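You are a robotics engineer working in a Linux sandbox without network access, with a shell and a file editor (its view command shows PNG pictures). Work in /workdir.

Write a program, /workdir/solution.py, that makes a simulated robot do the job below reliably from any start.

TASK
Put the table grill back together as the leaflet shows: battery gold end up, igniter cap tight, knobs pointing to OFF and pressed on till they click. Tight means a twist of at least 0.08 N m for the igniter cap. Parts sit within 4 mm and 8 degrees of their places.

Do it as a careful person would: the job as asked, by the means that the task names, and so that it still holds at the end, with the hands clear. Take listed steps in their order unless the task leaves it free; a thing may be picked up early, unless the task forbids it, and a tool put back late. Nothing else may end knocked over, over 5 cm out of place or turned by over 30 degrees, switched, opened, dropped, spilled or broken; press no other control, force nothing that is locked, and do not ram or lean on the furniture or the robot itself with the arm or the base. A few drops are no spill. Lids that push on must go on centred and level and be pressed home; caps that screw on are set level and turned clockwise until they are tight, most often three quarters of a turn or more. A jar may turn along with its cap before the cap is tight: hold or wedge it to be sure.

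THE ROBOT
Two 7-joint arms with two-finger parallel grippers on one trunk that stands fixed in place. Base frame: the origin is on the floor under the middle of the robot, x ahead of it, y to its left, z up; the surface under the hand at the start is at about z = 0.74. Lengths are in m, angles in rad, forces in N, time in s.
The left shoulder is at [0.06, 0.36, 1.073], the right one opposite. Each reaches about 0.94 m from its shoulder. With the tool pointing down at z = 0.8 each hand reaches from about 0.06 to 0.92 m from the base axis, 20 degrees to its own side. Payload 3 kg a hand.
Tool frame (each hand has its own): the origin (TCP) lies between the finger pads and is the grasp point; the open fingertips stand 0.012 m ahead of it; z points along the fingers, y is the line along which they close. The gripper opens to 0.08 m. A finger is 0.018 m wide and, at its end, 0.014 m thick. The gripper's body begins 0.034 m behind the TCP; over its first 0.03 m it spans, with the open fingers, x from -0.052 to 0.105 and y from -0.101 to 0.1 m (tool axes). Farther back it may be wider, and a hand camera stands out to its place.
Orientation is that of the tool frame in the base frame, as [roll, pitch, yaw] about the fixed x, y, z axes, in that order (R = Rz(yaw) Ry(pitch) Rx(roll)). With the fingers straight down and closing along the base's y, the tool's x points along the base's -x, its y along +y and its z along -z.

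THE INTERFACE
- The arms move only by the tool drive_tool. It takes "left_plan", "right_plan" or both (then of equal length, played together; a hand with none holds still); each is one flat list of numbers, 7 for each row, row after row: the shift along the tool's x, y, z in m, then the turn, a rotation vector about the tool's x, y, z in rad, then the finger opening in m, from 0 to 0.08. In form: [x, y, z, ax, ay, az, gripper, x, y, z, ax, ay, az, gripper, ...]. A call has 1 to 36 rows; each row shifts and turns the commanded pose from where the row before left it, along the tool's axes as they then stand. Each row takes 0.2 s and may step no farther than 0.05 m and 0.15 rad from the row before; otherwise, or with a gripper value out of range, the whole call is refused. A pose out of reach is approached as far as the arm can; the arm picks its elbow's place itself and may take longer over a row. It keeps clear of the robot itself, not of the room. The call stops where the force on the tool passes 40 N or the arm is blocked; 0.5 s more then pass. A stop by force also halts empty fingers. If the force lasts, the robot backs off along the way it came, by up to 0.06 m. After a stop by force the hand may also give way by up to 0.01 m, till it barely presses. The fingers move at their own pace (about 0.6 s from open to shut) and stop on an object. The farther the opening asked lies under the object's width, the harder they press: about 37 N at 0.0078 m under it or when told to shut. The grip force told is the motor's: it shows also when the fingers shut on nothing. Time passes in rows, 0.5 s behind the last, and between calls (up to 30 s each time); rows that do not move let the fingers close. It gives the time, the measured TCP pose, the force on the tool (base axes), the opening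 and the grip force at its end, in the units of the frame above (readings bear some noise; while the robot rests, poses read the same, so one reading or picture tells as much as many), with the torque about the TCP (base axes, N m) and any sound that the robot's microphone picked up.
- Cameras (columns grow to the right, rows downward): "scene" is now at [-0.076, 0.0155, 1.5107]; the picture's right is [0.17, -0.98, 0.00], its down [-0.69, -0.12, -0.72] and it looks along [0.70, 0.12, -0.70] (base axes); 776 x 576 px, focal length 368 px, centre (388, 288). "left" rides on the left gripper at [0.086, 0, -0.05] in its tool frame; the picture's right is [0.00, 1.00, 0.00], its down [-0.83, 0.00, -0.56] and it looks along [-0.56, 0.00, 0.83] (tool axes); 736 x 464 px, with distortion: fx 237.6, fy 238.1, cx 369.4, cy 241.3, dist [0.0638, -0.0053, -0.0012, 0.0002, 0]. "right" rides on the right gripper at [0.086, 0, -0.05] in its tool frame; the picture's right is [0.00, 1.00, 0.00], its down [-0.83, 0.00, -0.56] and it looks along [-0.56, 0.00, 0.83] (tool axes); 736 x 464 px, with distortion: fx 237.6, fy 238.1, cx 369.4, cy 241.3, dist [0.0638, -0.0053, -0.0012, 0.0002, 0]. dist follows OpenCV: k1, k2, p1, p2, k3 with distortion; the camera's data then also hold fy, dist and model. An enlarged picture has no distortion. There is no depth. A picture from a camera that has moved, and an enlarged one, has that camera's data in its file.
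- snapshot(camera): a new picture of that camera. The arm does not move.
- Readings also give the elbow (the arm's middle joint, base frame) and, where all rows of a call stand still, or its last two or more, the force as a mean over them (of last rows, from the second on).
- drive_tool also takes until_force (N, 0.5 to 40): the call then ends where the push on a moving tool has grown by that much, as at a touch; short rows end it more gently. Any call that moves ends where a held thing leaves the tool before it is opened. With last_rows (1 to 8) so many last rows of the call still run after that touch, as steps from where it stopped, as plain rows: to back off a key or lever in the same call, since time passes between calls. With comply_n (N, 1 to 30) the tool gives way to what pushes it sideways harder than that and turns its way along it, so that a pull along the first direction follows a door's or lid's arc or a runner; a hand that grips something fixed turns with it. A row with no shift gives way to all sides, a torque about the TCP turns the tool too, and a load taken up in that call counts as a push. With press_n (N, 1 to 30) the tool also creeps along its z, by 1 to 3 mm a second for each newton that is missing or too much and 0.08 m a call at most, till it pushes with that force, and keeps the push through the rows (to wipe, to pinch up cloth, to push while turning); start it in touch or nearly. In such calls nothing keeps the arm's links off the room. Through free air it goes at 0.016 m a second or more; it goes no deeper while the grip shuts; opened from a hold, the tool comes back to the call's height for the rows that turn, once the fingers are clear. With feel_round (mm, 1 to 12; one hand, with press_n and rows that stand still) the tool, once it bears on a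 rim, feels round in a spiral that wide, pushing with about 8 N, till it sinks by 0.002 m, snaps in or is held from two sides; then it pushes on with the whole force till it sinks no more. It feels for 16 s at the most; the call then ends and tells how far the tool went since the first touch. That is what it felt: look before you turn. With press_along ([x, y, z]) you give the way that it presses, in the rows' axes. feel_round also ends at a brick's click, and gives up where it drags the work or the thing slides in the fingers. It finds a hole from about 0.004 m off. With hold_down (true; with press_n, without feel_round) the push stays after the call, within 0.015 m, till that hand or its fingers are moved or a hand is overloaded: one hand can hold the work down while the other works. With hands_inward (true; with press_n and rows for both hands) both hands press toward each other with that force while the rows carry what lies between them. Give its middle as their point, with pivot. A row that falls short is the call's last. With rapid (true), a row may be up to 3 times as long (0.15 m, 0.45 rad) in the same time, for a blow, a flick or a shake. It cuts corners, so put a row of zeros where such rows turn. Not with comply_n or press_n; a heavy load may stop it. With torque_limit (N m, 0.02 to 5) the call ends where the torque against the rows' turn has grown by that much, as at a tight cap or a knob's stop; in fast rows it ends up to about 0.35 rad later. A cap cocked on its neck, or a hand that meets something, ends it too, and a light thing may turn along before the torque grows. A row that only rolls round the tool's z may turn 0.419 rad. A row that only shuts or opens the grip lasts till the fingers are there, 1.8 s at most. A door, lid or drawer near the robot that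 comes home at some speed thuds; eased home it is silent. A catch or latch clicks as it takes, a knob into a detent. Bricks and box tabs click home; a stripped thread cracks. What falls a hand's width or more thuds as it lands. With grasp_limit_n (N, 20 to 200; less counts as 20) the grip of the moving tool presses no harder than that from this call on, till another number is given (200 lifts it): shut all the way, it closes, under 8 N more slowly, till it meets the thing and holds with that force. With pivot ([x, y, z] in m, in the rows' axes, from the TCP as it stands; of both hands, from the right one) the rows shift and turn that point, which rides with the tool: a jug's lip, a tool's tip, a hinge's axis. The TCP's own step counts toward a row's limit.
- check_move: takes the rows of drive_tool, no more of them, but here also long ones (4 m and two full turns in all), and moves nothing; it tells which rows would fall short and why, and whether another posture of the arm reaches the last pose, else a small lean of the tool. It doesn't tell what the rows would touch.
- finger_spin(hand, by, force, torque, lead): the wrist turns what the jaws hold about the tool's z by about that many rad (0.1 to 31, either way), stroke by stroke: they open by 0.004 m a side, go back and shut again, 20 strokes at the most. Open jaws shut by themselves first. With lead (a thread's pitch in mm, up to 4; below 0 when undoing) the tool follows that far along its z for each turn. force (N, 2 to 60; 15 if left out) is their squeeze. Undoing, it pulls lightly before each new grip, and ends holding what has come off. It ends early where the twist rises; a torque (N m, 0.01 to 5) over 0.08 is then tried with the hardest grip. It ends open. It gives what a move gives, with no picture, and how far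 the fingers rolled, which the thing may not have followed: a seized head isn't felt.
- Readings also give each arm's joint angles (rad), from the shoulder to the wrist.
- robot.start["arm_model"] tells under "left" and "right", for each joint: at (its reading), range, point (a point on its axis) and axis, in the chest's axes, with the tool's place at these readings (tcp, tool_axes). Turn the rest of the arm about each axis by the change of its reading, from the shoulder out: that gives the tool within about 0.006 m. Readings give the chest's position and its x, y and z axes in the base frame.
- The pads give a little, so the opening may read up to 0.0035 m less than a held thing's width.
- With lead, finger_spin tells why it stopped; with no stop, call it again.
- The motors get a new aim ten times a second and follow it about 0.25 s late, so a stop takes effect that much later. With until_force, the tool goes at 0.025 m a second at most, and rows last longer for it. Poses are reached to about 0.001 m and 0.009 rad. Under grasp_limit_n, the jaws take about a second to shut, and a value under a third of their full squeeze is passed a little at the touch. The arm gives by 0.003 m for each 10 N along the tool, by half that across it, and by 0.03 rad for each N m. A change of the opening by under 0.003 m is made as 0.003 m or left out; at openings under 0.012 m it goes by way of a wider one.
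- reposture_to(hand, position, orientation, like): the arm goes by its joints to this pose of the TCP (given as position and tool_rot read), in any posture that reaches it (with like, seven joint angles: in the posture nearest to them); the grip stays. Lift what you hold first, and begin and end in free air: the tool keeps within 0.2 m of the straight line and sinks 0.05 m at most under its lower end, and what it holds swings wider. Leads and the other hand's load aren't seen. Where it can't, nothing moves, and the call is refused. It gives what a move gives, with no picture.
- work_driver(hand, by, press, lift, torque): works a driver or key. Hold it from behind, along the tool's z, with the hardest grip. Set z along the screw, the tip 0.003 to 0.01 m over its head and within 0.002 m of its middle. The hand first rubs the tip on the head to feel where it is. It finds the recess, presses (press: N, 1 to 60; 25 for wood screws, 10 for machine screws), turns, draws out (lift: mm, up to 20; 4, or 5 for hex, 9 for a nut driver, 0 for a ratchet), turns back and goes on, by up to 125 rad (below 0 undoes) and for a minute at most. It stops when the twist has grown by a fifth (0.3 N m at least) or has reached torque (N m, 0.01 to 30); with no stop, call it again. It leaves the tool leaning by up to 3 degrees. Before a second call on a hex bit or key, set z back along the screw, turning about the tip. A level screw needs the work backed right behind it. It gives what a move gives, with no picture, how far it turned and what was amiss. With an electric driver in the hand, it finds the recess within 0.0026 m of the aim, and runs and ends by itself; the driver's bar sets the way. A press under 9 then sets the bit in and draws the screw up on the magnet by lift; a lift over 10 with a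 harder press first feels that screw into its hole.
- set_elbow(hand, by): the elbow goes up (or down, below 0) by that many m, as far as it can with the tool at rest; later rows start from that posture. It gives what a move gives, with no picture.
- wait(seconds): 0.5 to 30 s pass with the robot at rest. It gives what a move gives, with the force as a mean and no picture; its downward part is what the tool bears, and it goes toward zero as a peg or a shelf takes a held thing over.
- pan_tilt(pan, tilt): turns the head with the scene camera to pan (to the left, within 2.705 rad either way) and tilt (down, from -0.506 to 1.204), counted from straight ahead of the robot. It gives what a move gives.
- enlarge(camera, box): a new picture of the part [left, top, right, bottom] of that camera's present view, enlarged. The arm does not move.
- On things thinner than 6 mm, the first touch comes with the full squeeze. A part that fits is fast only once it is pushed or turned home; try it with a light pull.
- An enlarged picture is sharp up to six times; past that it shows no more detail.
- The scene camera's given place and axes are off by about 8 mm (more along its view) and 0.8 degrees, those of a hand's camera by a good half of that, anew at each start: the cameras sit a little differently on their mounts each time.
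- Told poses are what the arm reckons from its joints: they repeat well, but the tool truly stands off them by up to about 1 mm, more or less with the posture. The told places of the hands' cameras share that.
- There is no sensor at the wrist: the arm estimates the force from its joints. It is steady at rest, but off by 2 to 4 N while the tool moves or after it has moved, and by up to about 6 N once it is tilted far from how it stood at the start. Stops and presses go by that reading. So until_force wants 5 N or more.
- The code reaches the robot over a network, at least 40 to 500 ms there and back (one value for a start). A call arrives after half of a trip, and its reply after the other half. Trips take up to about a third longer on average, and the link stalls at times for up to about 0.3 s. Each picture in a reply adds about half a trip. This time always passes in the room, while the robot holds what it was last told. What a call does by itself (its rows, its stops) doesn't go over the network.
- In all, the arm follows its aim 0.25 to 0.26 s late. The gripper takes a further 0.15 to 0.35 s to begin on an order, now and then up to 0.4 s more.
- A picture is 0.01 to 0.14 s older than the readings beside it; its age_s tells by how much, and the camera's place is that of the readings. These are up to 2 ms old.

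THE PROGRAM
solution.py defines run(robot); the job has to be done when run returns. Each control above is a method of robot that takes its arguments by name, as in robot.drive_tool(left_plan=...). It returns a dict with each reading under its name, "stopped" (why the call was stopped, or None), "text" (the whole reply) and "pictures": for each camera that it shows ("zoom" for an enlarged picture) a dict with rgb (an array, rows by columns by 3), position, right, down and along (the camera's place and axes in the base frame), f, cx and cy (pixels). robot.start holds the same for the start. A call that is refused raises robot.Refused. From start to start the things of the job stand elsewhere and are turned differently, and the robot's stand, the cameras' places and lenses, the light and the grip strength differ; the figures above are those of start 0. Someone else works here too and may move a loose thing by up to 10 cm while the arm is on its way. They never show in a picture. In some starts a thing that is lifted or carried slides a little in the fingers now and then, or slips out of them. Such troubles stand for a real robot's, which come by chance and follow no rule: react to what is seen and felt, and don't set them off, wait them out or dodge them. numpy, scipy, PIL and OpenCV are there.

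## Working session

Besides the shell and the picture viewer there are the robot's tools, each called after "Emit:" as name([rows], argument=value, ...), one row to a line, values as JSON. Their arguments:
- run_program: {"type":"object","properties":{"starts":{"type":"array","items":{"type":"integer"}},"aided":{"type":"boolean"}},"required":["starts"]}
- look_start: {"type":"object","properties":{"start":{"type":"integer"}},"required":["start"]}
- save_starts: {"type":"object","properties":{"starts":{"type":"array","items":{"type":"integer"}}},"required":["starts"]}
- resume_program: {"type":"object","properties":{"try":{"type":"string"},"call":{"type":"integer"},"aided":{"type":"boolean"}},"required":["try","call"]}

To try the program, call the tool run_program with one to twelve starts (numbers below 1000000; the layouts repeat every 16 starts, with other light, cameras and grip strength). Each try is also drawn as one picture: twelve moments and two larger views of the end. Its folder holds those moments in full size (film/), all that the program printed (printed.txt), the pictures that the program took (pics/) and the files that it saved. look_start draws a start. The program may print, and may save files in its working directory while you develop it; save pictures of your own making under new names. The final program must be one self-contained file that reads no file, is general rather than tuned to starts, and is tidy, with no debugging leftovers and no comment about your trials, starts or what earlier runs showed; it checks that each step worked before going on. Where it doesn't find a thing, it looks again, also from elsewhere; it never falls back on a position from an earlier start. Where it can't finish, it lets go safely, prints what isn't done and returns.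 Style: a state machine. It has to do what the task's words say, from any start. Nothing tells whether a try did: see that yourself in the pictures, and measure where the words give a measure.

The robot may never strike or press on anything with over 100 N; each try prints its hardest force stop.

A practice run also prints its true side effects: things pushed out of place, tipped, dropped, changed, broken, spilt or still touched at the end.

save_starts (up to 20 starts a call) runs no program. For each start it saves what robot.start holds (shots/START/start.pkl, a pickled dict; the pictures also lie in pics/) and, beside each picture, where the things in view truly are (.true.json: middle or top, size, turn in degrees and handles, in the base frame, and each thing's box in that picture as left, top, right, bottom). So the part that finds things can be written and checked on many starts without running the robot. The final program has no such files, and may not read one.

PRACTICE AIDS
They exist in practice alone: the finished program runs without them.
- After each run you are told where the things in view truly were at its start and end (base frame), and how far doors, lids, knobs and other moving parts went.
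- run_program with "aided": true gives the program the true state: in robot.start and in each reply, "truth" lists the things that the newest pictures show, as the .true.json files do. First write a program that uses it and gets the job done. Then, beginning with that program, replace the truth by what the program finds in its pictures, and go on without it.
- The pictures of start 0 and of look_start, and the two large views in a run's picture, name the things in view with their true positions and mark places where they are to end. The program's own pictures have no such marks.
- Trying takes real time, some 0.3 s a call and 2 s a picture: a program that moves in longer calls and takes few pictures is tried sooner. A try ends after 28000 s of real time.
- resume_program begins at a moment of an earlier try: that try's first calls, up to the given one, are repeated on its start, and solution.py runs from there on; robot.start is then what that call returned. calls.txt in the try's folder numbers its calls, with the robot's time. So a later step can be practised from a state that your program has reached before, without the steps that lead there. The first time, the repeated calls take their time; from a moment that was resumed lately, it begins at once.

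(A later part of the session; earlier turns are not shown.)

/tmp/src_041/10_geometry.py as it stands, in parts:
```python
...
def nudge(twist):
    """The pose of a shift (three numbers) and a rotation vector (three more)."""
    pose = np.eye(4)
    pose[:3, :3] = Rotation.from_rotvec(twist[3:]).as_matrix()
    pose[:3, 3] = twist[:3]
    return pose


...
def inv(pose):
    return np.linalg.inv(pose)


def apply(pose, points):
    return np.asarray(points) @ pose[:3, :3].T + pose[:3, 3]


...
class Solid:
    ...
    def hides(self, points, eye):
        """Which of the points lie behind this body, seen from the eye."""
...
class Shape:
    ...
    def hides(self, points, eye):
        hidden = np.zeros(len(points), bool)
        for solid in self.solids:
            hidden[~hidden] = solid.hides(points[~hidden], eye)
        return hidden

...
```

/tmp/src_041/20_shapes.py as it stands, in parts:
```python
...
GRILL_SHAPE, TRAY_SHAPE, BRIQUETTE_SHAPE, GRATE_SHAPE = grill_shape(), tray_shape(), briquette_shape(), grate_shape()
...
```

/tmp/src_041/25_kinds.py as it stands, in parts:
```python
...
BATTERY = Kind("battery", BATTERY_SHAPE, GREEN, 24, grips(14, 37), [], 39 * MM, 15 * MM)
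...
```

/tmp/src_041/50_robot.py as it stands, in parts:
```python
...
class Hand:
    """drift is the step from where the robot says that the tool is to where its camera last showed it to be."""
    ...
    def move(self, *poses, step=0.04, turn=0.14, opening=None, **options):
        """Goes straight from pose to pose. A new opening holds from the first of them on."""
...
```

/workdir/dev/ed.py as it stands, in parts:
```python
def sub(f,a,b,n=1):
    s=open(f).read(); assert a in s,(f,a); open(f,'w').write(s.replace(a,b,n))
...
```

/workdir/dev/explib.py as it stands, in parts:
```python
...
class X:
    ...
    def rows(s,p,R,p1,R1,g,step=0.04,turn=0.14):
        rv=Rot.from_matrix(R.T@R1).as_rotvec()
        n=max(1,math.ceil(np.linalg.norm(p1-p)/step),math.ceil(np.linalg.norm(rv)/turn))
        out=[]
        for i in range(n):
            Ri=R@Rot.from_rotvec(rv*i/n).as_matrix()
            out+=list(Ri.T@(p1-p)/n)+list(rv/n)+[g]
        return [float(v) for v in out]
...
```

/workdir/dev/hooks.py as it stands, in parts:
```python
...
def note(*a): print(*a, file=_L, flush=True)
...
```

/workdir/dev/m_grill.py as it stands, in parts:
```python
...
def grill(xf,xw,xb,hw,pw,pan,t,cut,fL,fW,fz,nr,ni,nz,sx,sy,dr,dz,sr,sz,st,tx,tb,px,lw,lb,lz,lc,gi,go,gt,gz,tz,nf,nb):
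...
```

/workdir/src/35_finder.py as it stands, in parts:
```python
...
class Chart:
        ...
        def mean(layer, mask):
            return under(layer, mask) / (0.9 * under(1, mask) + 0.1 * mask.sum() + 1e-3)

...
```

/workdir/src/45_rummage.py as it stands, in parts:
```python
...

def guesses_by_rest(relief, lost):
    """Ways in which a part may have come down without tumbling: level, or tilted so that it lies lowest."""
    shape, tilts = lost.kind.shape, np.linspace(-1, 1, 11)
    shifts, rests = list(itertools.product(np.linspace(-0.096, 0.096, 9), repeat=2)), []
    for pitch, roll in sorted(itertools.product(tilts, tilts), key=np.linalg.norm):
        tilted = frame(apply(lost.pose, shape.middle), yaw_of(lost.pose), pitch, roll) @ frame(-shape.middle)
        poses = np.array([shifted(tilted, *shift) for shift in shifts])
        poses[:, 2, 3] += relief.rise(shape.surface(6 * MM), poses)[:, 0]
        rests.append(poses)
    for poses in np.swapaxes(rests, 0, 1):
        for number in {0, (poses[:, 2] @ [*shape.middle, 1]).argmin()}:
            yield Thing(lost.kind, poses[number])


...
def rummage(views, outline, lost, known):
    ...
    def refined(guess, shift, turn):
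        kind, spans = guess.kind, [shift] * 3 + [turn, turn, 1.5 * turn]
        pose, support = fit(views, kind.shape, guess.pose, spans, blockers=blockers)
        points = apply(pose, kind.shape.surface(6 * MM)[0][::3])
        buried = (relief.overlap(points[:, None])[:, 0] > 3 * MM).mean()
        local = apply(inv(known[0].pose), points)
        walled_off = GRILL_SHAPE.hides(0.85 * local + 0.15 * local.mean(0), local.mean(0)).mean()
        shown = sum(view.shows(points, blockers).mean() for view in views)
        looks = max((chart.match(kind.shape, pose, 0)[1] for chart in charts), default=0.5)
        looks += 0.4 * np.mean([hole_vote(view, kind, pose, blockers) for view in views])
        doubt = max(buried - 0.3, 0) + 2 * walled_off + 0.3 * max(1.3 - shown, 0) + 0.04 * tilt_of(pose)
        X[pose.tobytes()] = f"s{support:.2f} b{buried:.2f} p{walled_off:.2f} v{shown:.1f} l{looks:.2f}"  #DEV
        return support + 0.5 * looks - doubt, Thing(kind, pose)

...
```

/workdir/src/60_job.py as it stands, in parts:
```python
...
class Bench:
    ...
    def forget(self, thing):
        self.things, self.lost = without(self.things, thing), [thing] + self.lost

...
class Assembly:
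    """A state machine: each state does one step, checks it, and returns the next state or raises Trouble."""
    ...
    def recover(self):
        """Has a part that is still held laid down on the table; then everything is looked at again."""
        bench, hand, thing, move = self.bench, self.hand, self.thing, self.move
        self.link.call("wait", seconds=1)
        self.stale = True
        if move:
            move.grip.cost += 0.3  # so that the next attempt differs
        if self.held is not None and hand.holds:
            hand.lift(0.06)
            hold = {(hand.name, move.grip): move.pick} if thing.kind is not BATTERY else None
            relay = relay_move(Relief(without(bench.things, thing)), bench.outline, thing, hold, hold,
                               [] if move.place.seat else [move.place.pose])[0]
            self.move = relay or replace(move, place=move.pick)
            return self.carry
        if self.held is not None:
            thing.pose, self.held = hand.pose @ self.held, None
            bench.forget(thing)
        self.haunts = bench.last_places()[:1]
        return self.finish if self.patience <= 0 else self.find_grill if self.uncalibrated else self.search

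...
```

View /workdir/pics/u.png

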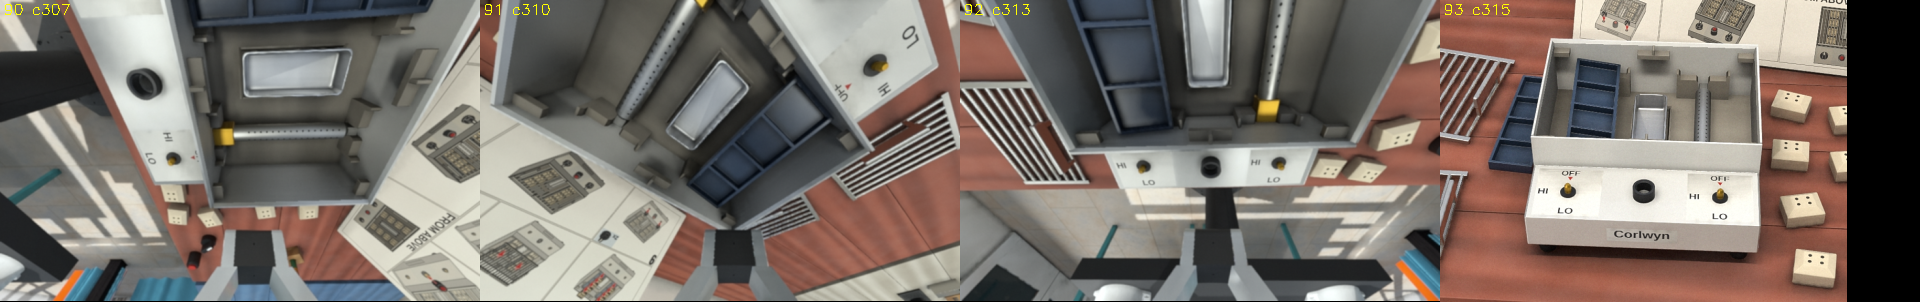

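```bash
cd /workdir && cat dev/hooks.py; cat dev/mv.py dev/endf.py; sleep 400; cat /tmp/rum_all.txt
```

```text
# ---- DEV hooks
import pickle, time, os, traceback, copy
np.set_printoptions(precision=1, suppress=True, linewidth=220)
_L = open("log.txt", "w"); _FITS = []; _CALLS = []; _TRUTH = {}; _STATES = []; _N = dict(pic=0, call=0)
def note(*a): print(*a, file=_L, flush=True)
_SH = {id(k.shape): NAME(k) for k in ALL} | {id(TABLE_SHAPE): "table"}
_K = {NAME(k): k for k in ALL}
def _sn(shape): return _SH.get(id(shape)) or round(2e3 * abs(shape.solids[1].corners[:, 1]).min())
_fit = fit
def fit(views, shape, pose, spans, slack=np.zeros(6), blockers=(), pivot=None):
    p, s = _fit(views, shape, pose, spans, slack, blockers, pivot)
    if traceback.extract_stack(limit=2)[0].name != "refined":
        pv = frame(apply(pose, shape.middle)) if pivot is None else pivot
        t = twist_of(inv(pv) @ p @ inv(pose) @ pv)
        note(f"   fit{len(_FITS)} pic{'+'.join(str(v.number) for v in views)} {_sn(shape)} s={s:.2f} mm", t[:3] * 1e3, "deg", t[3:] / DEG)
        _FITS.append(dict(pic=views[-1].number, views=[(v.number, inv(v.told) @ v.pose, [(_sn(a), b) for a, b in v.blockers]) for v in views], shape=_sn(shape), guess=pose, spans=spans, slack=slack, pivot=pivot, blockers=[(_sn(a), b) for a, b in blockers], pose=p, support=s))
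    return p, s
_look = Camera.look
def _look2(self, *a, **k):
    v = _look(self, *a, **k); _N["pic"] += 1; v.number = _N["pic"]; return v
Camera.look = _look2
_call = Link.call
_T0 = time.time()
def _call2(self, control, **k):
    if time.process_time() > 1200 or _N["call"] > 1500 or time.time() - _T0 > 6000: raise RuntimeError(f"watchdog {time.process_time():.0f} {time.time() - _T0:.0f}")
    r = _call(self, control, **k); _N["call"] += 1
    if "left_position" in r: _CALLS.append((_N["call"], control, {a: b for a, b in r.items() if a not in ("pictures", "truth", "text")}))
    if control == "enlarge" and "truth" in r: _TRUTH[_N["pic"] + 1] = r["truth"]
    if control not in ("enlarge",):
        h = k.get("hand") or ("left" if "left_plan" in k else "right")
        extra = [l for l in r["text"].split("\n") if not l.startswith(("left_", "right_", "time", "chest", "head", "truth"))]
        extra = [l for l in extra if l.strip()]
        opts = {a: b for a, b in k.items() if not a.endswith("plan") and a not in ("press_along", "position", "orientation", "like")}
        if control != "wait": note(f"  c{_N['call']} t{r['time']:.0f} {h[0]} {len(k.get(h + '_plan', [])) // 7 or control} {opts or ''} z={(r[h + '_position'][2] - .74) * 1e3:.1f} w={r[h + '_gripper_width'] * 1e3:.1f} F", np.array(r[h + "_force"]), f"e{r[h + '_elbow'][2]:.2f} j3={r[h + '_joint angles'][2]:.1f}", r["stopped"] or "", " | ".join(extra)[:400])
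        elif "heard" in r["text"]: note("  wait", extra)
    return r
Link.call = _call2
_move = Hand.move
def _move2(self, *poses, **k):
    ok = _move(self, *poses, **k); e = (self.pose - poses[-1])[:3, 3] * 1e3; a = Rotation.from_matrix(self.pose[:3, :3] @ poses[-1][:3, :3].T).as_rotvec() * 1e3
    note("     err", e, a.round()); return ok
Hand.move = _move2
def _show(m):
    def d(st):
        T = st.pose @ m.grip.pose; h, r, l = Rotation.from_matrix(T[:3, :3] @ FINGERS_DOWN).as_euler("ZXY", degrees=True); return f"({T[0,3]:.3f},{T[1,3]:.3f} h{h:.0f} c{st.cost:.1f})"
    h, r, l = Rotation.from_matrix(m.grip.pose[:3, :3] @ FINGERS_DOWN).as_euler("ZXY", degrees=True)
    return f"{NAME(m.thing.kind)} {m.hand[0]} w{m.grip.width*1e3:.0f} l{-l:.0f} r{r:.0f} x{m.grip.pose[0,3]*1e3:.0f} {d(m.pick)}->{d(m.place)} up{m.place.rise*1e3:.0f} {'' if m.place.seat else 'RAKE' if m.place.raked else 'TURN' if m.place.turned else 'RELAY'}"
def _snap(job):
    b = job.bench
    return dict(call=_N["call"], pic=_N["pic"], things=[(NAME(t.kind), t.pose) for t in b.things], seats=[b.things.index(s.thing) if s.thing else None for s in b.seats], outline=b.outline,
                mounts={c.name: c.mount for c in [job.scene] + [h.camera for h in job.hands.values()]}, openings={n: h.opening for n, h in job.hands.items()})
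def _wrap(name):
    f = getattr(Assembly, name)
    @functools.wraps(f)
    def g(self):
        t0 = time.process_time(); m0 = self.move; note(f"{name.upper()} after call {_N['call']}")
        if name == "choose": _STATES.append(_snap(self))
        try: return f(self)
        except Trouble as t: note("  TROUBLE", t); raise
        finally:
            if name == "choose" and self.move is not m0: note("  MOVE", _show(self.move), f"cpu {time.process_time() - t0:.0f}")
            if name in ("check_seat", "review"): note("  HOME", LOG, "drift", self.hand.drift * 1e3); LOG.clear()
            if name == "look_round": note("  RUMMAGE", LOG, f"cpu {time.process_time() - t0:.0f}"); LOG.clear()
            if name in ("survey", "search"): note("  missing", [k.name for k in self.bench.missing()], [l for l in LOG if not isinstance(l, str) and l[2] > 0.8], f"cpu {time.process_time() - t0:.0f}"); LOG.clear()
    setattr(Assembly, name, g)
for _n, _f in list(vars(Assembly).items()):
    if callable(_f) and _f.__code__.co_argcount == 1 and _n not in ("run", "bumped", "park", "chart_table") and not _n.startswith("_"): _wrap(_n)
RESUME = None
PATIENCE = AFTER = None
def run(robot):
    if RESUME:
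        st = dict(robot.wait(seconds=0.5)); st["pictures"] = {c: robot.snapshot(camera=c)["pictures"][c] for c in ("scene", "left", "right")}; robot.start = st
    job = Assembly(robot)
    job.scene_log = LOG
    if PATIENCE: job.patience = PATIENCE
    if RESUME:
        s = pickle.loads(RESUME); b = job.bench; b.things = [Thing(_K[n], p) for n, p in s["things"]]; b.grill = b.things[0]; b.outline = s["outline"]; job.uncalibrated = []; _N["call"] = s["call"]
        for seat, i in zip(b.seats, s["seats"]): seat.thing = None if i is None else b.things[i]
        job.scene.mount = s["mounts"]["scene"]
        for n, h in job.hands.items(): h.camera.mount, h.opening = s["mounts"][n], s["openings"][n]
        job.find_grill = job.choose
    try:
        job.run()
        g = job.bench.grill.pose
        job.scene.look(corners_of(job.bench.grill), 0.02); job.scene.look(apply(g, [[-0.086, 0.09, 0.07], [-0.086, -0.09, 0.07], [-0.2, 0, 0]]), 0.01)
        if AFTER: AFTER(job)
    except Exception as e: traceback.print_exc(file=_L); _L.flush(); raise SystemExit(f"crash: {e!r}")
    finally:
        _STATES.append(_snap(job)); pickle.dump(dict(truth=_TRUTH, fits=_FITS, calls=_CALLS, states=_STATES), open("dev.pkl", "wb"))
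"""mv.py RUN regex: moves, troubles and finds that match"""
import sys,re,glob
for d in sorted(glob.glob(f'/workdir/runs/{sys.argv[1]}')):
    o=d.split('/')[-1][-4:]+':'; on=False; st=''
    for l in open(d+'/log.txt'):
        m=re.match(r'([A-Z_]+) after call (\d+)',l)
        if m: st,c,n=m[1],m[2],0
        elif l.startswith('  MOVE'):
            on=re.search(sys.argv[2],l)
            if on: w=re.match(r'  MOVE (.*?) [lr] w(\d+)',l); o+=f" [{c} {w[1].replace('grease ','').replace('briquette','briq')} {'SLIDE' if w[2]=='0' else (re.findall('RELAY|TURN|RAKE',l)+['SEAT'])[0]}]"
        elif on and l.startswith('   fit') and st in('APPROACH','CARRY','CHECK_SPOT','CHECK_SEAT') and 'grill' not in l:
            n+=1
            if n==1: o+=f" {st[0].lower() if st[1]!='H' else st[-2:].lower()}{re.search(r's=(....)',l)[1].replace('0.','')}"
        elif on and l.startswith('  TROUBLE'): o+=' !'+' '.join(l.split()[-4:])
        elif on and l.startswith('  CHAOS d'): o+=' DROP'
        elif on and l.startswith('  missing') and st=='SEARCH':
            for m in re.finditer(r"\('([^']*)', \S+ (\S+), \S+ \[(.*?)\], '(\S+ ?\S*)",l):
                if re.search(sys.argv[2],m[1]) and float(m[2].strip('np.float3264()'))>1.02: o+=f" <{m[4]} t{m[3].split()[-1]}>"
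    print(o)
"""endf.py GLOB: crop of the end's large view + last zoom"""
exec(open('/workdir/dev/rl.py').read())
ims=[];names=[]
for d in sorted(glob.glob('runs/'+sys.argv[1])):
    f=sorted(glob.glob(d+'/pics/*zoom.png'),key=lambda f:int(f.split('/')[-1].split('_')[0]))[-1]
    ims.append(cv2.imread(f)); names.append(d[5:])
sheet(ims,'/workdir/pics/t.png',3,480,303,rot=False,names=names)
5061:140 battery none
5062:149 battery +x OK w=1.27 s0.94 b0.00 p0.00 v1.8 l0.66 err=nan at [-85. -92.  66.] tilt 0  12s
5063:211 igniter cap +x -- w=0.66 s0.49 b0.00 p0.00 v1.8 l0.36 err=nan at [-141.  -14.   59.] tilt 21  20s
5062:154 igniter cap OK w=1.20 s0.91 b0.03 p0.00 v1.9 l0.58 err=nan at [-88. -26.  76.] tilt 0  21s
5063:216 knob -y -- w=0.73 s0.50 b0.00 p0.00 v2.0 l0.46 err=nan at [-137.  -14.   72.] tilt 4  55s
5062:159 knob OK w=1.17 s0.83 b0.01 p0.01 v2.0 l0.70 err=nan at [-84.  77.  77.] tilt 0  56s
5064:95 briquette -z OK w=0.93 s0.76 b0.20 p0.00 v1.1 l0.44 err=1 at [ 90. -85.  39.] tilt 2  26s
5065:133 battery +x OK w=1.24 s0.97 b0.02 p0.00 v1.7 l0.53 err=nan at [-104.   -9.   66.] tilt 0  14s
5063:221 knob -y -- w=0.75 s0.53 b0.00 p0.00 v2.0 l0.45 err=nan at [-137.  -11.   72.] tilt 6  55s
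5065:138 igniter cap +x -- w=0.72 s0.59 b0.00 p0.00 v2.7 l0.30 err=nan at [-11. -68. 119.] tilt 28  9s
5065:143 knob -y -- w=0.29 s0.49 b0.70 p0.00 v2.3 l0.44 err=nan at [-15.   9.  72.] tilt 34  47s
5066:129 briquette +y -- w=0.79 s0.57 b0.00 p0.00 v2.9 l0.50 err=14 at [42. -3. 73.] tilt 42  77s
5067:87 briquette OK w=1.21 s0.84 b0.13 p0.00 v1.8 l0.73 err=1 at [ 94. -55.  71.] tilt 1  51s
5068:147 briquette OK w=1.33 s0.86 b0.14 p0.00 v2.5 l0.95 err=1 at [ 18. -56.  71.] tilt 1  77s
5067:92 briquette OK w=1.21 s0.83 b0.00 p0.00 v2.1 l0.76 err=1 at [ 49. -66.  79.] tilt 0  55s
5069:137 igniter cap OK w=0.91 s0.95 b0.08 p0.17 v2.0 l0.60 err=nan at [-86.   0.  82.] tilt 0  29s
5068:157 briquette OK w=1.17 s0.77 b0.14 p0.00 v2.9 l0.87 err=1 at [-15.  10.  66.] tilt 47  65s
5069:142 knob -y OK w=1.08 s0.80 b0.00 p0.00 v1.9 l0.56 err=nan at [-75. -39.  76.] tilt 2  73s
5070:128 briquette +x -- w=0.83 s0.67 b0.36 p0.00 v1.4 l0.43 err=5 at [-17. -99.  50.] tilt 1  75s
5069:147 knob OK w=1.22 s0.89 b0.00 p0.00 v2.0 l0.71 err=nan at [-95. -66.  80.] tilt 33  54s
5071:172 briquette OK w=1.24 s0.84 b0.01 p0.00 v3.0 l0.80 err=1 at [16.  6. 62.] tilt 1  48s
5070:147 briquette +x -- w=0.76 s0.58 b0.11 p0.00 v2.2 l0.39 err=17 at [ 47. -93.  59.] tilt 26  75s
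```

```bash
cd /workdir && cat > /tmp/e.py <<'EOF'
exec(open('dev/ed.py').read())
sub('src/45_rummage.py','''        walled_off = GRILL_SHAPE.hides(0.85 * local + 0.15 * local.mean(0), local.mean(0)).mean()
''','''        walled_off = sum(wall.hides(0.85 * local + 0.15 * local.mean(0), local.mean(0)).mean() for wall in WALLS)
''')
sub('src/45_rummage.py','''def guesses_by_rest(''','''WALLS = [solid for solid in GRILL_SHAPE.solids if solid.corners[:, 2].max() == GRILL_SHAPE.high[2]]


def guesses_by_rest(''')
sub('src/60_job.py','''            thing.pose, self.held = hand.pose @ self.held, None
            bench.forget(thing)
''','''            thing.pose, self.held, self.views = hand.pose @ self.held, None, []
            if thing.kind is BATTERY and move.place.seat and np.abs((thing.pose - move.place.pose)[:2, 3]).max() < 0.01:
                return self.change_view  # it may have dropped into its socket
            bench.forget(thing)
''')
EOF
python3 /tmp/e.py
cat > dev/x_over.py <<'EOF'

import random
_O = dict(rnd=None, armed=None)
_drive = Hand.drive; _carry = Assembly.carry
def _d(self, rows, **o):
    job = _O["armed"]
    if not job or not self.holds or o: return _drive(self, rows, **o)
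    P = self.pose; over = []; _O["armed"] = None
    for i, r in enumerate(rows):
        P = P @ nudge(np.array(r[:6]))
        if np.abs(apply(inv(job.bench.grill.pose) @ P @ job.held, job.thing.kind.shape.middle)[:2]).max() < 0.12: over.append(i)
    n = max(_O["rnd"].choice(over), 1); w = max(self.width + 0.008, 0.013)
    if job.thing.kind is BATTERY and _O["rnd"].random() < 0.5: n = len(rows)
    _drive(self, rows[:n - 1] + [r[:6] + [w] for r in rows[n - 1:n + 1]]); note("  CHAOS dropped", job.thing.kind.name, n, len(rows)); _drive(self, [[0] * 6 + [w]] * 2); _drive(self, [[0] * 7]); return False
Hand.drive = _d
def _cy(self):
    if not _O["rnd"]:
        s = self.link.robot.start; _O["rnd"] = rnd = random.Random(int(s["left_position"][0] * 1e4 + s["pictures"]["scene"]["position"][0] * 1e8))
        _O["at"] = {rnd.choice([0, 1, 2, 3, 4]), rnd.choice([rnd.randrange(5, 13), 13, 14]), rnd.choice([15, 15, 16, 17, 18])}; note("  CHAOS planned", _O["at"])
    n = sum(bool(s.thing) for s in self.bench.seats)
    if self.move.place.seat and n in _O["at"]: _O["at"].remove(n); _O["armed"] = self
    return _carry(self)
_cy.__name__ = "carry"; Assembly.carry = _cy
PATIENCE = 32
def AFTER(job): raise SystemExit("experiment")
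EOF
sed -i 's/time.process_time() > 1200 or _N\["call"\] > 1500 or time.time() - _T0 > 6000/time.process_time() > 2000 or _N["call"] > 1800 or time.time() - _T0 > 7000/' dev/hooks.py
pgrep -f t_rum; tail -3 /tmp/rum_all.txt; python3 dev/build.py -x dev/x_over.py
```

```text
5071:172 briquette OK w=1.24 s0.84 b0.01 p0.00 v3.0 l0.80 err=1 at [16.  6. 62.] tilt 1  48s
5070:147 briquette +x -- w=0.76 s0.58 b0.11 p0.00 v2.2 l0.39 err=17 at [ 47. -93.  59.] tilt 26  75s
5071:179 briquette OK w=1.24 s0.84 b0.16 p0.00 v2.1 l0.80 err=1 at [56. 56. 71.] tilt 1  76s
2397 lines
```

Emit:
run_program(starts=[5140,5141,5142,5143,5144,5145,5146,5147])

```text
start 5140: the program crashed; ended at 1881 s after 725 calls; force stops 0; side effects: none; picture: runs/043_start5140/film.png
truly, at the start (base frame, m): table grill middle [0.746, 0.041, 0.788], turned -101.0 degrees; grease cup middle [0.758, -0.332, 0.751], turned -105.0 degrees; burner tube middle [0.688, 0.355, 0.75], turned -84.0 degrees; briquette tray middle [0.927, 0.349, 0.746], turned -102.0 degrees; cooking grate middle [0.676, 0.252, 0.757], turned -97.0 degrees; ceramic briquette middle [0.606, -0.119, 0.752], turned -111.0 degrees; ceramic briquette middle [0.677, -0.134, 0.752], turned -83.0 degrees; ceramic briquette middle [0.742, -0.143, 0.752], turned -98.0 degrees; ceramic briquette middle [0.807, -0.171, 0.752], turned -94.0 degrees; burner tube middle [0.712, 0.424, 0.75], turned -95.0 degrees; briquette tray middle [0.818, 0.495, 0.746], turned -120.0 degrees; cooking grate middle [0.914, 0.232, 0.757], turned -92.0 degrees; ceramic briquette middle [0.6, -0.183, 0.752], turned -112.0 degrees; ceramic briquette middle [0.66, -0.214, 0.752], turned -83.0 degrees; ceramic briquette middle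 [0.72, -0.213, 0.752], turned -100.0 degrees; ceramic briquette middle [0.828, -0.259, 0.752], turned -115.0 degrees
truly, at the end (base frame, m): table grill middle [0.746, 0.041, 0.788], turned -101.0 degrees; grease cup middle [0.784, 0.034, 0.779], turned -101.0 degrees; burner tube middle [0.794, 0.089, 0.781], turned -101.0 degrees; briquette tray middle [0.795, 0.09, 0.801], turned -101.0 degrees; cooking grate middle [0.773, -0.022, 0.845], turned -101.0 degrees; ceramic briquette middle [0.813, 0.087, 0.811], turned 79.0 degrees; ceramic briquette middle [0.715, -0.011, 0.811], turned 79.0 degrees; ceramic briquette middle [0.737, 0.101, 0.811], turned -101.0 degrees; ceramic briquette middle [0.776, 0.093, 0.811], turned -100.0 degrees; burner tube middle [0.772, -0.022, 0.781], turned -101.0 degrees; briquette tray middle [0.772, -0.022, 0.801], turned -101.0 degrees; cooking grate middle [0.795, 0.09, 0.845], turned 79.0 degrees; ceramic briquette middle [0.79, -0.026, 0.811], turned 79.0 degrees; ceramic briquette middle [0.752, -0.019, 0.811], turned -101.0 degrees; ceramic briquette middle [0.851, 0.08, 0.811], turned -101.0 degrees; ceramic briquette middle [0.828, -0.034, 0.811], turned -101.0 degrees
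carry: the tray has not arrived
approach: the briquette is no longer where it was
carry: the grate has not arrived
grasp: the battery has not come along
carry: the knob has not arrived
The grill is put together.
experiment

start 5141: the program crashed; ended at 473 s after 184 calls; force stops 0; side effects: none; picture: runs/043_start5141/film.png
truly, at the start (base frame, m): table grill middle [0.713, 0.092, 0.788], turned -92.0 degrees; grease cup middle [0.837, -0.267, 0.751], turned -84.0 degrees; burner tube middle [0.684, 0.41, 0.75], turned -79.0 degrees; briquette tray middle [0.913, 0.429, 0.746], turned -97.0 degrees; cooking grate middle [0.667, 0.305, 0.757], turned -98.0 degrees; ceramic briquette middle [0.633, -0.063, 0.752], turned -93.0 degrees; ceramic briquette middle [0.696, -0.068, 0.752], turned -83.0 degrees; ceramic briquette middle [0.751, -0.098, 0.752], turned -97.0 degrees; ceramic briquette middle [0.827, -0.073, 0.752], turned -63.0 degrees; burner tube middle [0.739, 0.483, 0.75], turned -100.0 degrees; briquette tray middle [0.793, 0.564, 0.746], turned -106.0 degrees; cooking grate middle [0.887, 0.315, 0.757], turned -97.0 degrees; ceramic briquette middle [0.613, -0.172, 0.752], turned -71.0 degrees; ceramic briquette middle [0.686, -0.149, 0.752], turned -104.0 degrees; ceramic briquette middle [0.745, -0.165, 0.752], turned -91.0 degrees; ceramic briquette middle [0.827, -0.173, 0.752], turned -103.0 degrees
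truly, at the end (base frame, m): table grill middle [0.713, 0.092, 0.788], turned -92.0 degrees; grease cup middle [0.75, 0.09, 0.779], turned -92.0 degrees; burner tube middle [0.749, 0.034, 0.781], turned -92.0 degrees; briquette tray middle [0.913, 0.429, 0.746], turned -97.0 degrees; cooking grate middle [0.667, 0.305, 0.757], turned -98.0 degrees; ceramic briquette middle [0.633, -0.063, 0.752], turned -93.0 degrees; ceramic briquette middle [0.696, -0.068, 0.752], turned -83.0 degrees; ceramic briquette middle [0.751, -0.098, 0.752], turned -97.0 degrees; ceramic briquette middle [0.827, -0.073, 0.752], turned -63.0 degrees; burner tube middle [0.752, 0.227, 0.75], turned 84.0 degrees; briquette tray middle [0.793, 0.564, 0.746], turned -106.0 degrees; cooking grate middle [0.887, 0.315, 0.757], turned -97.0 degrees; ceramic briquette middle [0.613, -0.172, 0.752], turned -71.0 degrees; ceramic briquette middle [0.686, -0.149, 0.752], turned -104.0 degrees; ceramic briquette middle [0.745, -0.165, 0.752], turned -91.0 degrees; ceramic briquette middle [0.827, -0.173, 0.752], turned -103.0 degrees
aim: the grease cup cannot be put in as it is held now
carry: the burner has not arrived
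choose: there is no way to move the burner
choose: there is no way to move the burner
choose: there is no way to move the burner
choose: there is no way to move the burner
choose: there is no way to move the burner
choose: there is no way to move the burner
Not fitted: burner, tray, tray, briquette, briquette, briquette, briquette, briquette, briquette, briquette, briquette, grate, grate, battery, igniter cap, knob, knob.
experiment

start 5142: the program crashed; ended at 1867 s after 750 calls; force stops 0; side effects: none; picture: runs/043_start5142/film.png
truly, at the start (base frame, m): table grill middle [0.787, -0.01, 0.788], turned -90.0 degrees; grease cup middle [0.867, -0.298, 0.751], turned -77.0 degrees; burner tube middle [0.709, 0.356, 0.75], turned -94.0 degrees; briquette tray middle [0.907, 0.348, 0.746], turned -90.0 degrees; cooking grate middle [0.701, 0.213, 0.757], turned -96.0 degrees; ceramic briquette middle [0.659, -0.174, 0.752], turned -95.0 degrees; ceramic briquette middle [0.618, -0.088, 0.752], turned -85.0 degrees; ceramic briquette middle [0.779, -0.174, 0.752], turned -80.0 degrees; ceramic briquette middle [0.897, -0.191, 0.752], turned -56.0 degrees; burner tube middle [0.719, 0.408, 0.75], turned -89.0 degrees; briquette tray middle [0.803, 0.475, 0.746], turned -104.0 degrees; cooking grate middle [0.911, 0.233, 0.757], turned -92.0 degrees; ceramic briquette middle [0.609, -0.258, 0.752], turned -84.0 degrees; ceramic briquette middle [0.676, -0.238, 0.752], turned -98.0 degrees; ceramic briquette middle [0.835, -0.196, 0.752], turned -90.0 degrees; ceramic briquette middle [0.761, -0.254, 0.752], turned -102.0 degrees
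truly, at the end (base frame, m): table grill middle [0.787, -0.01, 0.788], turned -90.0 degrees; grease cup middle [0.825, -0.01, 0.779], turned -90.0 degrees; burner tube middle [0.825, 0.047, 0.781], turned -90.0 degrees; briquette tray middle [0.824, -0.066, 0.801], turned -90.0 degrees; cooking grate middle [0.826, 0.047, 0.845], turned 90.0 degrees; ceramic briquette middle [0.844, 0.048, 0.811], turned -90.0 degrees; ceramic briquette middle [0.883, 0.047, 0.811], turned -90.0 degrees; ceramic briquette middle [0.768, 0.047, 0.811], turned 89.0 degrees; ceramic briquette middle [0.767, -0.066, 0.811], turned -90.0 degrees; burner tube middle [0.824, -0.066, 0.781], turned -90.0 degrees; briquette tray middle [0.825, 0.047, 0.801], turned -90.0 degrees; cooking grate middle [0.824, -0.068, 0.845], turned -90.0 degrees; ceramic briquette middle [0.883, -0.066, 0.811], turned 90.0 degrees; ceramic briquette middle [0.805, 0.047, 0.811], turned 91.0 degrees; ceramic briquette middle [0.804, -0.066, 0.811], turned 90.0 degrees; ceramic briquette middle [0.843, -0.066, 0.811], turned -90.0 degrees
carry: the tray has not arrived
approach: the briquette is no longer where it was
grasp: the briquette has not come along
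carry: the grate has not arrived
carry: the battery has not arrived
set_cap_on: the cap does not go onto its neck
set_cap_on: the cap does not go onto its neck
The grill is put together.
experiment

start 5143: the program crashed; ended at 3328 s after 1345 calls; force stops 0; side effects: none; picture: runs/043_start5143/film.png
truly, at the start (base frame, m): table grill middle [0.709, 0.08, 0.788], turned -86.0 degrees; grease cup middle [0.805, -0.286, 0.751], turned -99.0 degrees; burner tube middle [0.671, 0.412, 0.75], turned -85.0 degrees; briquette tray middle [0.855, 0.411, 0.746], turned -91.0 degrees; cooking grate middle [0.656, 0.302, 0.757], turned -94.0 degrees; ceramic briquette middle [0.617, -0.102, 0.752], turned -77.0 degrees; ceramic briquette middle [0.675, -0.116, 0.752], turned -85.0 degrees; ceramic briquette middle [0.758, -0.091, 0.752], turned -97.0 degrees; ceramic briquette middle [0.849, -0.127, 0.752], turned -102.0 degrees; burner tube middle [0.685, 0.505, 0.75], turned -61.0 degrees; briquette tray middle [0.912, 0.518, 0.746], turned -97.0 degrees; cooking grate middle [0.856, 0.3, 0.757], turned -93.0 degrees; ceramic briquette middle [0.606, -0.164, 0.752], turned -80.0 degrees; ceramic briquette middle [0.682, -0.197, 0.752], turned -73.0 degrees; ceramic briquette middle [0.757, -0.156, 0.752], turned -86.0 degrees; ceramic briquette middle [0.846, -0.208, 0.752], turned -76.0 degrees
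truly, at the end (base frame, m): table grill middle [0.709, 0.08, 0.788], turned -86.0 degrees; grease cup middle [0.747, 0.082, 0.779], turned -86.0 degrees; burner tube middle [0.75, 0.027, 0.781], turned -86.0 degrees; briquette tray middle [0.751, 0.027, 0.801], turned -86.0 degrees; cooking grate middle [0.744, 0.14, 0.845], turned 94.0 degrees; ceramic briquette middle [0.808, 0.03, 0.811], turned -87.0 degrees; ceramic briquette middle [0.733, 0.025, 0.811], turned 94.0 degrees; ceramic briquette middle [0.693, 0.023, 0.811], turned 94.0 degrees; ceramic briquette middle [0.686, 0.135, 0.811], turned -86.0 degrees; burner tube middle [0.743, 0.14, 0.781], turned -86.0 degrees; briquette tray middle [0.743, 0.139, 0.801], turned -86.0 degrees; cooking grate middle [0.752, 0.026, 0.845], turned -86.0 degrees; ceramic briquette middle [0.77, 0.028, 0.811], turned -86.0 degrees; ceramic briquette middle [0.799, 0.144, 0.811], turned 95.0 degrees; ceramic briquette middle [0.763, 0.141, 0.811], turned 94.0 degrees; ceramic briquette middle [0.723, 0.137, 0.811], turned 94.0 degrees
carry: the grease cup has not arrived
choose: there is no way to move the grease cup
grasp: something is in the way beside the tray
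grasp: the briquette has not come along
carry: the briquette has not arrived
carry: the briquette has not arrived
carry: the grate has not arrived
carry: the knob has not arrived
check_seat: the knob is not where it was let go
check_seat: the knob is not where it was let go
The knob is not in its seat yet.
The knob is not in its seat yet.
check_seat: the knob is not where it was let go
Not fitted: knob, knob.
experiment

start 5144: the program crashed; ended at 1883 s after 698 calls; force stops 0; side effects: none; picture: runs/043_start5144/film.png
truly, at the start (base frame, m): table grill middle [0.726, 0.081, 0.788], turned -88.0 degrees; grease cup middle [0.834, -0.205, 0.751], turned -95.0 degrees; burner tube middle [0.638, 0.439, 0.75], turned -92.0 degrees; briquette tray middle [0.855, 0.452, 0.746], turned -97.0 degrees; cooking grate middle [0.636, 0.332, 0.757], turned -89.0 degrees; ceramic briquette middle [0.602, -0.096, 0.752], turned -95.0 degrees; ceramic briquette middle [0.683, -0.085, 0.752], turned -76.0 degrees; ceramic briquette middle [0.768, -0.073, 0.752], turned -93.0 degrees; ceramic briquette middle [0.853, -0.075, 0.752], turned -105.0 degrees; burner tube middle [0.671, 0.511, 0.75], turned -99.0 degrees; briquette tray middle [0.862, 0.568, 0.746], turned -104.0 degrees; cooking grate middle [0.85, 0.331, 0.757], turned -99.0 degrees; ceramic briquette middle [0.596, -0.158, 0.752], turned -101.0 degrees; ceramic briquette middle [0.655, -0.165, 0.752], turned -72.0 degrees; ceramic briquette middle [0.758, -0.141, 0.752], turned -78.0 degrees; ceramic briquette middle [0.835, -0.141, 0.752], turned -79.0 degrees
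truly, at the end (base frame, m): table grill middle [0.724, 0.081, 0.788], turned -88.0 degrees; grease cup middle [0.762, 0.082, 0.779], turned -89.0 degrees; burner tube middle [0.763, 0.032, 0.815], turned -84.0 degrees; briquette tray middle [0.855, 0.452, 0.746], turned -97.0 degrees; cooking grate middle [0.636, 0.332, 0.757], turned -89.0 degrees; ceramic briquette middle [0.602, -0.096, 0.752], turned -95.0 degrees; ceramic briquette middle [0.683, -0.085, 0.752], turned -76.0 degrees; ceramic briquette middle [0.768, -0.073, 0.752], turned -93.0 degrees; ceramic briquette middle [0.853, -0.075, 0.752], turned -105.0 degrees; burner tube middle [0.763, 0.023, 0.797], turned -89.0 degrees; briquette tray middle [0.862, 0.568, 0.746], turned -104.0 degrees; cooking grate middle [0.85, 0.331, 0.757], turned -99.0 degrees; ceramic briquette middle [0.596, -0.158, 0.752], turned -101.0 degrees; ceramic briquette middle [0.655, -0.165, 0.752], turned -72.0 degrees; ceramic briquette middle [0.758, -0.141, 0.752], turned -78.0 degrees; ceramic briquette middle [0.835, -0.141, 0.752], turned -79.0 degrees
carry: the burner has not arrived
choose: no burner is in sight
choose: no burner is in sight
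choose: no burner is in sight
choose: no burner is in sight
choose: no burner is in sight
choose: no burner is in sight
Not fitted: burner, tray, tray, briquette, briquette, briquette, briquette, briquette, briquette, briquette, briquette, grate, grate, battery, igniter cap, knob, knob.
experiment

start 5145: the program crashed; ended at 902 s after 312 calls; force stops 0; side effects: none; picture: runs/043_start5145/film.png
truly, at the start (base frame, m): table grill middle [0.705, 0.201, 0.788], turned -87.0 degrees; grease cup middle [0.849, -0.147, 0.751], turned -93.0 degrees; burner tube middle [0.612, 0.508, 0.75], turned -79.0 degrees; briquette tray middle [0.794, 0.528, 0.746], turned -84.0 degrees; cooking grate middle [0.636, 0.413, 0.757], turned -83.0 degrees; ceramic briquette middle [0.622, 0.026, 0.752], turned -101.0 degrees; ceramic briquette middle [0.682, 0.011, 0.752], turned -75.0 degrees; ceramic briquette middle [0.763, 0.008, 0.752], turned -107.0 degrees; ceramic briquette middle [0.854, 0.026, 0.752], turned -111.0 degrees; burner tube middle [0.616, 0.559, 0.75], turned -85.0 degrees; briquette tray middle [0.706, 0.65, 0.746], turned -106.0 degrees; cooking grate middle [0.828, 0.42, 0.757], turned -82.0 degrees; ceramic briquette middle [0.621, -0.043, 0.752], turned -93.0 degrees; ceramic briquette middle [0.707, -0.08, 0.752], turned -79.0 degrees; ceramic briquette middle [0.763, -0.056, 0.752], turned -78.0 degrees; ceramic briquette middle [0.862, -0.053, 0.752], turned -94.0 degrees
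truly, at the end (base frame, m): table grill middle [0.705, 0.201, 0.788], turned -87.0 degrees; grease cup middle [0.744, 0.204, 0.779], turned -87.0 degrees; burner tube middle [0.741, 0.26, 0.781], turned -87.0 degrees; briquette tray middle [0.762, 0.299, 0.843], turned -84.0 degrees; cooking grate middle [0.636, 0.413, 0.757], turned -83.0 degrees; ceramic briquette middle [0.622, 0.026, 0.752], turned -101.0 degrees; ceramic briquette middle [0.682, 0.011, 0.752], turned -75.0 degrees; ceramic briquette middle [0.763, 0.008, 0.752], turned -107.0 degrees; ceramic briquette middle [0.854, 0.026, 0.752], turned -111.0 degrees; burner tube middle [0.746, 0.147, 0.781], turned -87.0 degrees; briquette tray middle [0.74, 0.26, 0.801], turned -87.0 degrees; cooking grate middle [0.765, 0.555, 0.757], turned -120.0 degrees; ceramic briquette middle [0.621, -0.043, 0.752], turned -93.0 degrees; ceramic briquette middle [0.707, -0.08, 0.752], turned -79.0 degrees; ceramic briquette middle [0.763, -0.056, 0.752], turned -78.0 degrees; ceramic briquette middle [0.862, -0.053, 0.752], turned -94.0 degrees
carry: the tray has not arrived
approach: the tray is no longer where it was
approach: the tray is no longer where it was
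approach: the tray is no longer where it was
choose: there is no way to move the tray
choose: there is no way to move the tray
approach: the tray is no longer where it was
choose: there is no way to move the tray
choose: there is no way to move the tray
choose: there is no way to move the tray
approach: the tray is no longer where it was
choose: there is no way to move the tray
Not fitted: tray, briquette, briquette, briquette, briquette, briquette, briquette, briquette, briquette, grate, grate, battery, igniter cap, knob, knob.
experiment

start 5146: the program crashed; ended at 2244 s after 874 calls; force stops 0; side effects: none; picture: runs/043_start5146/film.png
truly, at the start (base frame, m): table grill middle [0.74, 0.19, 0.788], turned -89.0 degrees; grease cup middle [0.821, -0.154, 0.751], turned -98.0 degrees; burner tube middle [0.58, 0.506, 0.75], turned -89.0 degrees; briquette tray middle [0.791, 0.555, 0.746], turned -86.0 degrees; cooking grate middle [0.625, 0.388, 0.757], turned -83.0 degrees; ceramic briquette middle [0.587, 0.011, 0.752], turned -107.0 degrees; ceramic briquette middle [0.662, -0.007, 0.752], turned -55.0 degrees; ceramic briquette middle [0.753, 0.01, 0.752], turned -103.0 degrees; ceramic briquette middle [0.866, 0.025, 0.752], turned -77.0 degrees; burner tube middle [0.577, 0.578, 0.75], turned -76.0 degrees; briquette tray middle [0.668, 0.689, 0.746], turned -104.0 degrees; cooking grate middle [0.838, 0.435, 0.757], turned -71.0 degrees; ceramic briquette middle [0.603, -0.073, 0.752], turned -95.0 degrees; ceramic briquette middle [0.66, -0.079, 0.752], turned -90.0 degrees; ceramic briquette middle [0.751, -0.077, 0.752], turned -76.0 degrees; ceramic briquette middle [0.817, -0.065, 0.752], turned -74.0 degrees
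truly, at the end (base frame, m): table grill middle [0.739, 0.19, 0.788], turned -89.0 degrees; grease cup middle [0.777, 0.191, 0.779], turned -89.0 degrees; burner tube middle [0.776, 0.248, 0.781], turned -89.0 degrees; briquette tray middle [0.778, 0.134, 0.801], turned 91.0 degrees; cooking grate middle [0.779, 0.133, 0.845], turned -89.0 degrees; ceramic briquette middle [0.758, 0.134, 0.811], turned -89.0 degrees; ceramic briquette middle [0.796, 0.135, 0.811], turned -89.0 degrees; ceramic briquette middle [0.756, 0.247, 0.811], turned 91.0 degrees; ceramic briquette middle [0.793, 0.249, 0.811], turned -89.0 degrees; burner tube middle [0.778, 0.134, 0.781], turned -88.0 degrees; briquette tray middle [0.775, 0.248, 0.801], turned -89.0 degrees; cooking grate middle [0.776, 0.249, 0.845], turned 91.0 degrees; ceramic briquette middle [0.835, 0.136, 0.811], turned -89.0 degrees; ceramic briquette middle [0.718, 0.248, 0.811], turned -89.0 degrees; ceramic briquette middle [0.831, 0.249, 0.811], turned -89.0 degrees; ceramic briquette middle [0.719, 0.134, 0.811], turned -89.0 degrees
carry: the tray has not arrived
grasp: the tray has not come along
grasp: the briquette has not come along
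approach: the grate is no longer where it was
grasp: the grate has not come along
carry: the grate has not arrived
carry: the knob has not arrived
approach: the knob is no longer where it was
check_spot: the knob is not where it was let go
approach: the knob is no longer where it was
approach: the knob is no longer where it was
check_spot: the knob is not where it was let go
The grill is put together.
experiment

start 5147: the program crashed; ended at 544 s after 202 calls; force stops 0; side effects: none; picture: runs/043_start5147/film.png
truly, at the start (base frame, m): table grill middle [0.75, 0.093, 0.788], turned -89.0 degrees; grease cup middle [0.772, -0.293, 0.751], turned -81.0 degrees; burner tube middle [0.688, 0.396, 0.75], turned -93.0 degrees; briquette tray middle [0.867, 0.413, 0.746], turned -91.0 degrees; cooking grate middle [0.672, 0.304, 0.757], turned -87.0 degrees; ceramic briquette middle [0.624, -0.072, 0.752], turned -80.0 degrees; ceramic briquette middle [0.681, -0.087, 0.752], turned -84.0 degrees; ceramic briquette middle [0.749, -0.083, 0.752], turned -104.0 degrees; ceramic briquette middle [0.844, -0.137, 0.752], turned -79.0 degrees; burner tube middle [0.68, 0.458, 0.75], turned -102.0 degrees; briquette tray middle [0.91, 0.515, 0.746], turned -117.0 degrees; cooking grate middle [0.894, 0.297, 0.757], turned -87.0 degrees; ceramic briquette middle [0.589, -0.138, 0.752], turned -56.0 degrees; ceramic briquette middle [0.657, -0.155, 0.752], turned -88.0 degrees; ceramic briquette middle [0.745, -0.154, 0.752], turned -121.0 degrees; ceramic briquette middle [0.835, -0.201, 0.752], turned -104.0 degrees
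truly, at the end (base frame, m): table grill middle [0.75, 0.093, 0.788], turned -89.0 degrees; grease cup middle [0.789, 0.093, 0.779], turned -89.0 degrees; burner tube middle [0.79, 0.037, 0.781], turned -89.0 degrees; briquette tray middle [0.867, 0.413, 0.746], turned -91.0 degrees; cooking grate middle [0.672, 0.304, 0.757], turned -87.0 degrees; ceramic briquette middle [0.624, -0.072, 0.752], turned -80.0 degrees; ceramic briquette middle [0.681, -0.087, 0.752], turned -84.0 degrees; ceramic briquette middle [0.749, -0.083, 0.752], turned -104.0 degrees; ceramic briquette middle [0.844, -0.137, 0.752], turned -79.0 degrees; burner tube middle [0.74, 0.226, 0.75], turned -93.0 degrees; briquette tray middle [0.91, 0.515, 0.746], turned -117.0 degrees; cooking grate middle [0.894, 0.297, 0.757], turned -87.0 degrees; ceramic briquette middle [0.589, -0.138, 0.752], turned -56.0 degrees; ceramic briquette middle [0.657, -0.155, 0.752], turned -88.0 degrees; ceramic briquette middle [0.745, -0.154, 0.752], turned -121.0 degrees; ceramic briquette middle [0.835, -0.201, 0.752], turned -104.0 degrees
grasp: something is in the way beside the grease cup
The grease cup is not in its seat yet.
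carry: the burner has not arrived
choose: there is no way to move the burner
choose: there is no way to move the burner
choose: there is no way to move the burner
choose: there is no way to move the burner
choose: there is no way to move the burner
choose: there is no way to move the burner
Not fitted: burner, tray, tray, briquette, briquette, briquette, briquette, briquette, briquette, briquette, briquette, grate, grate, battery, igniter cap, knob, knob.
experiment
```

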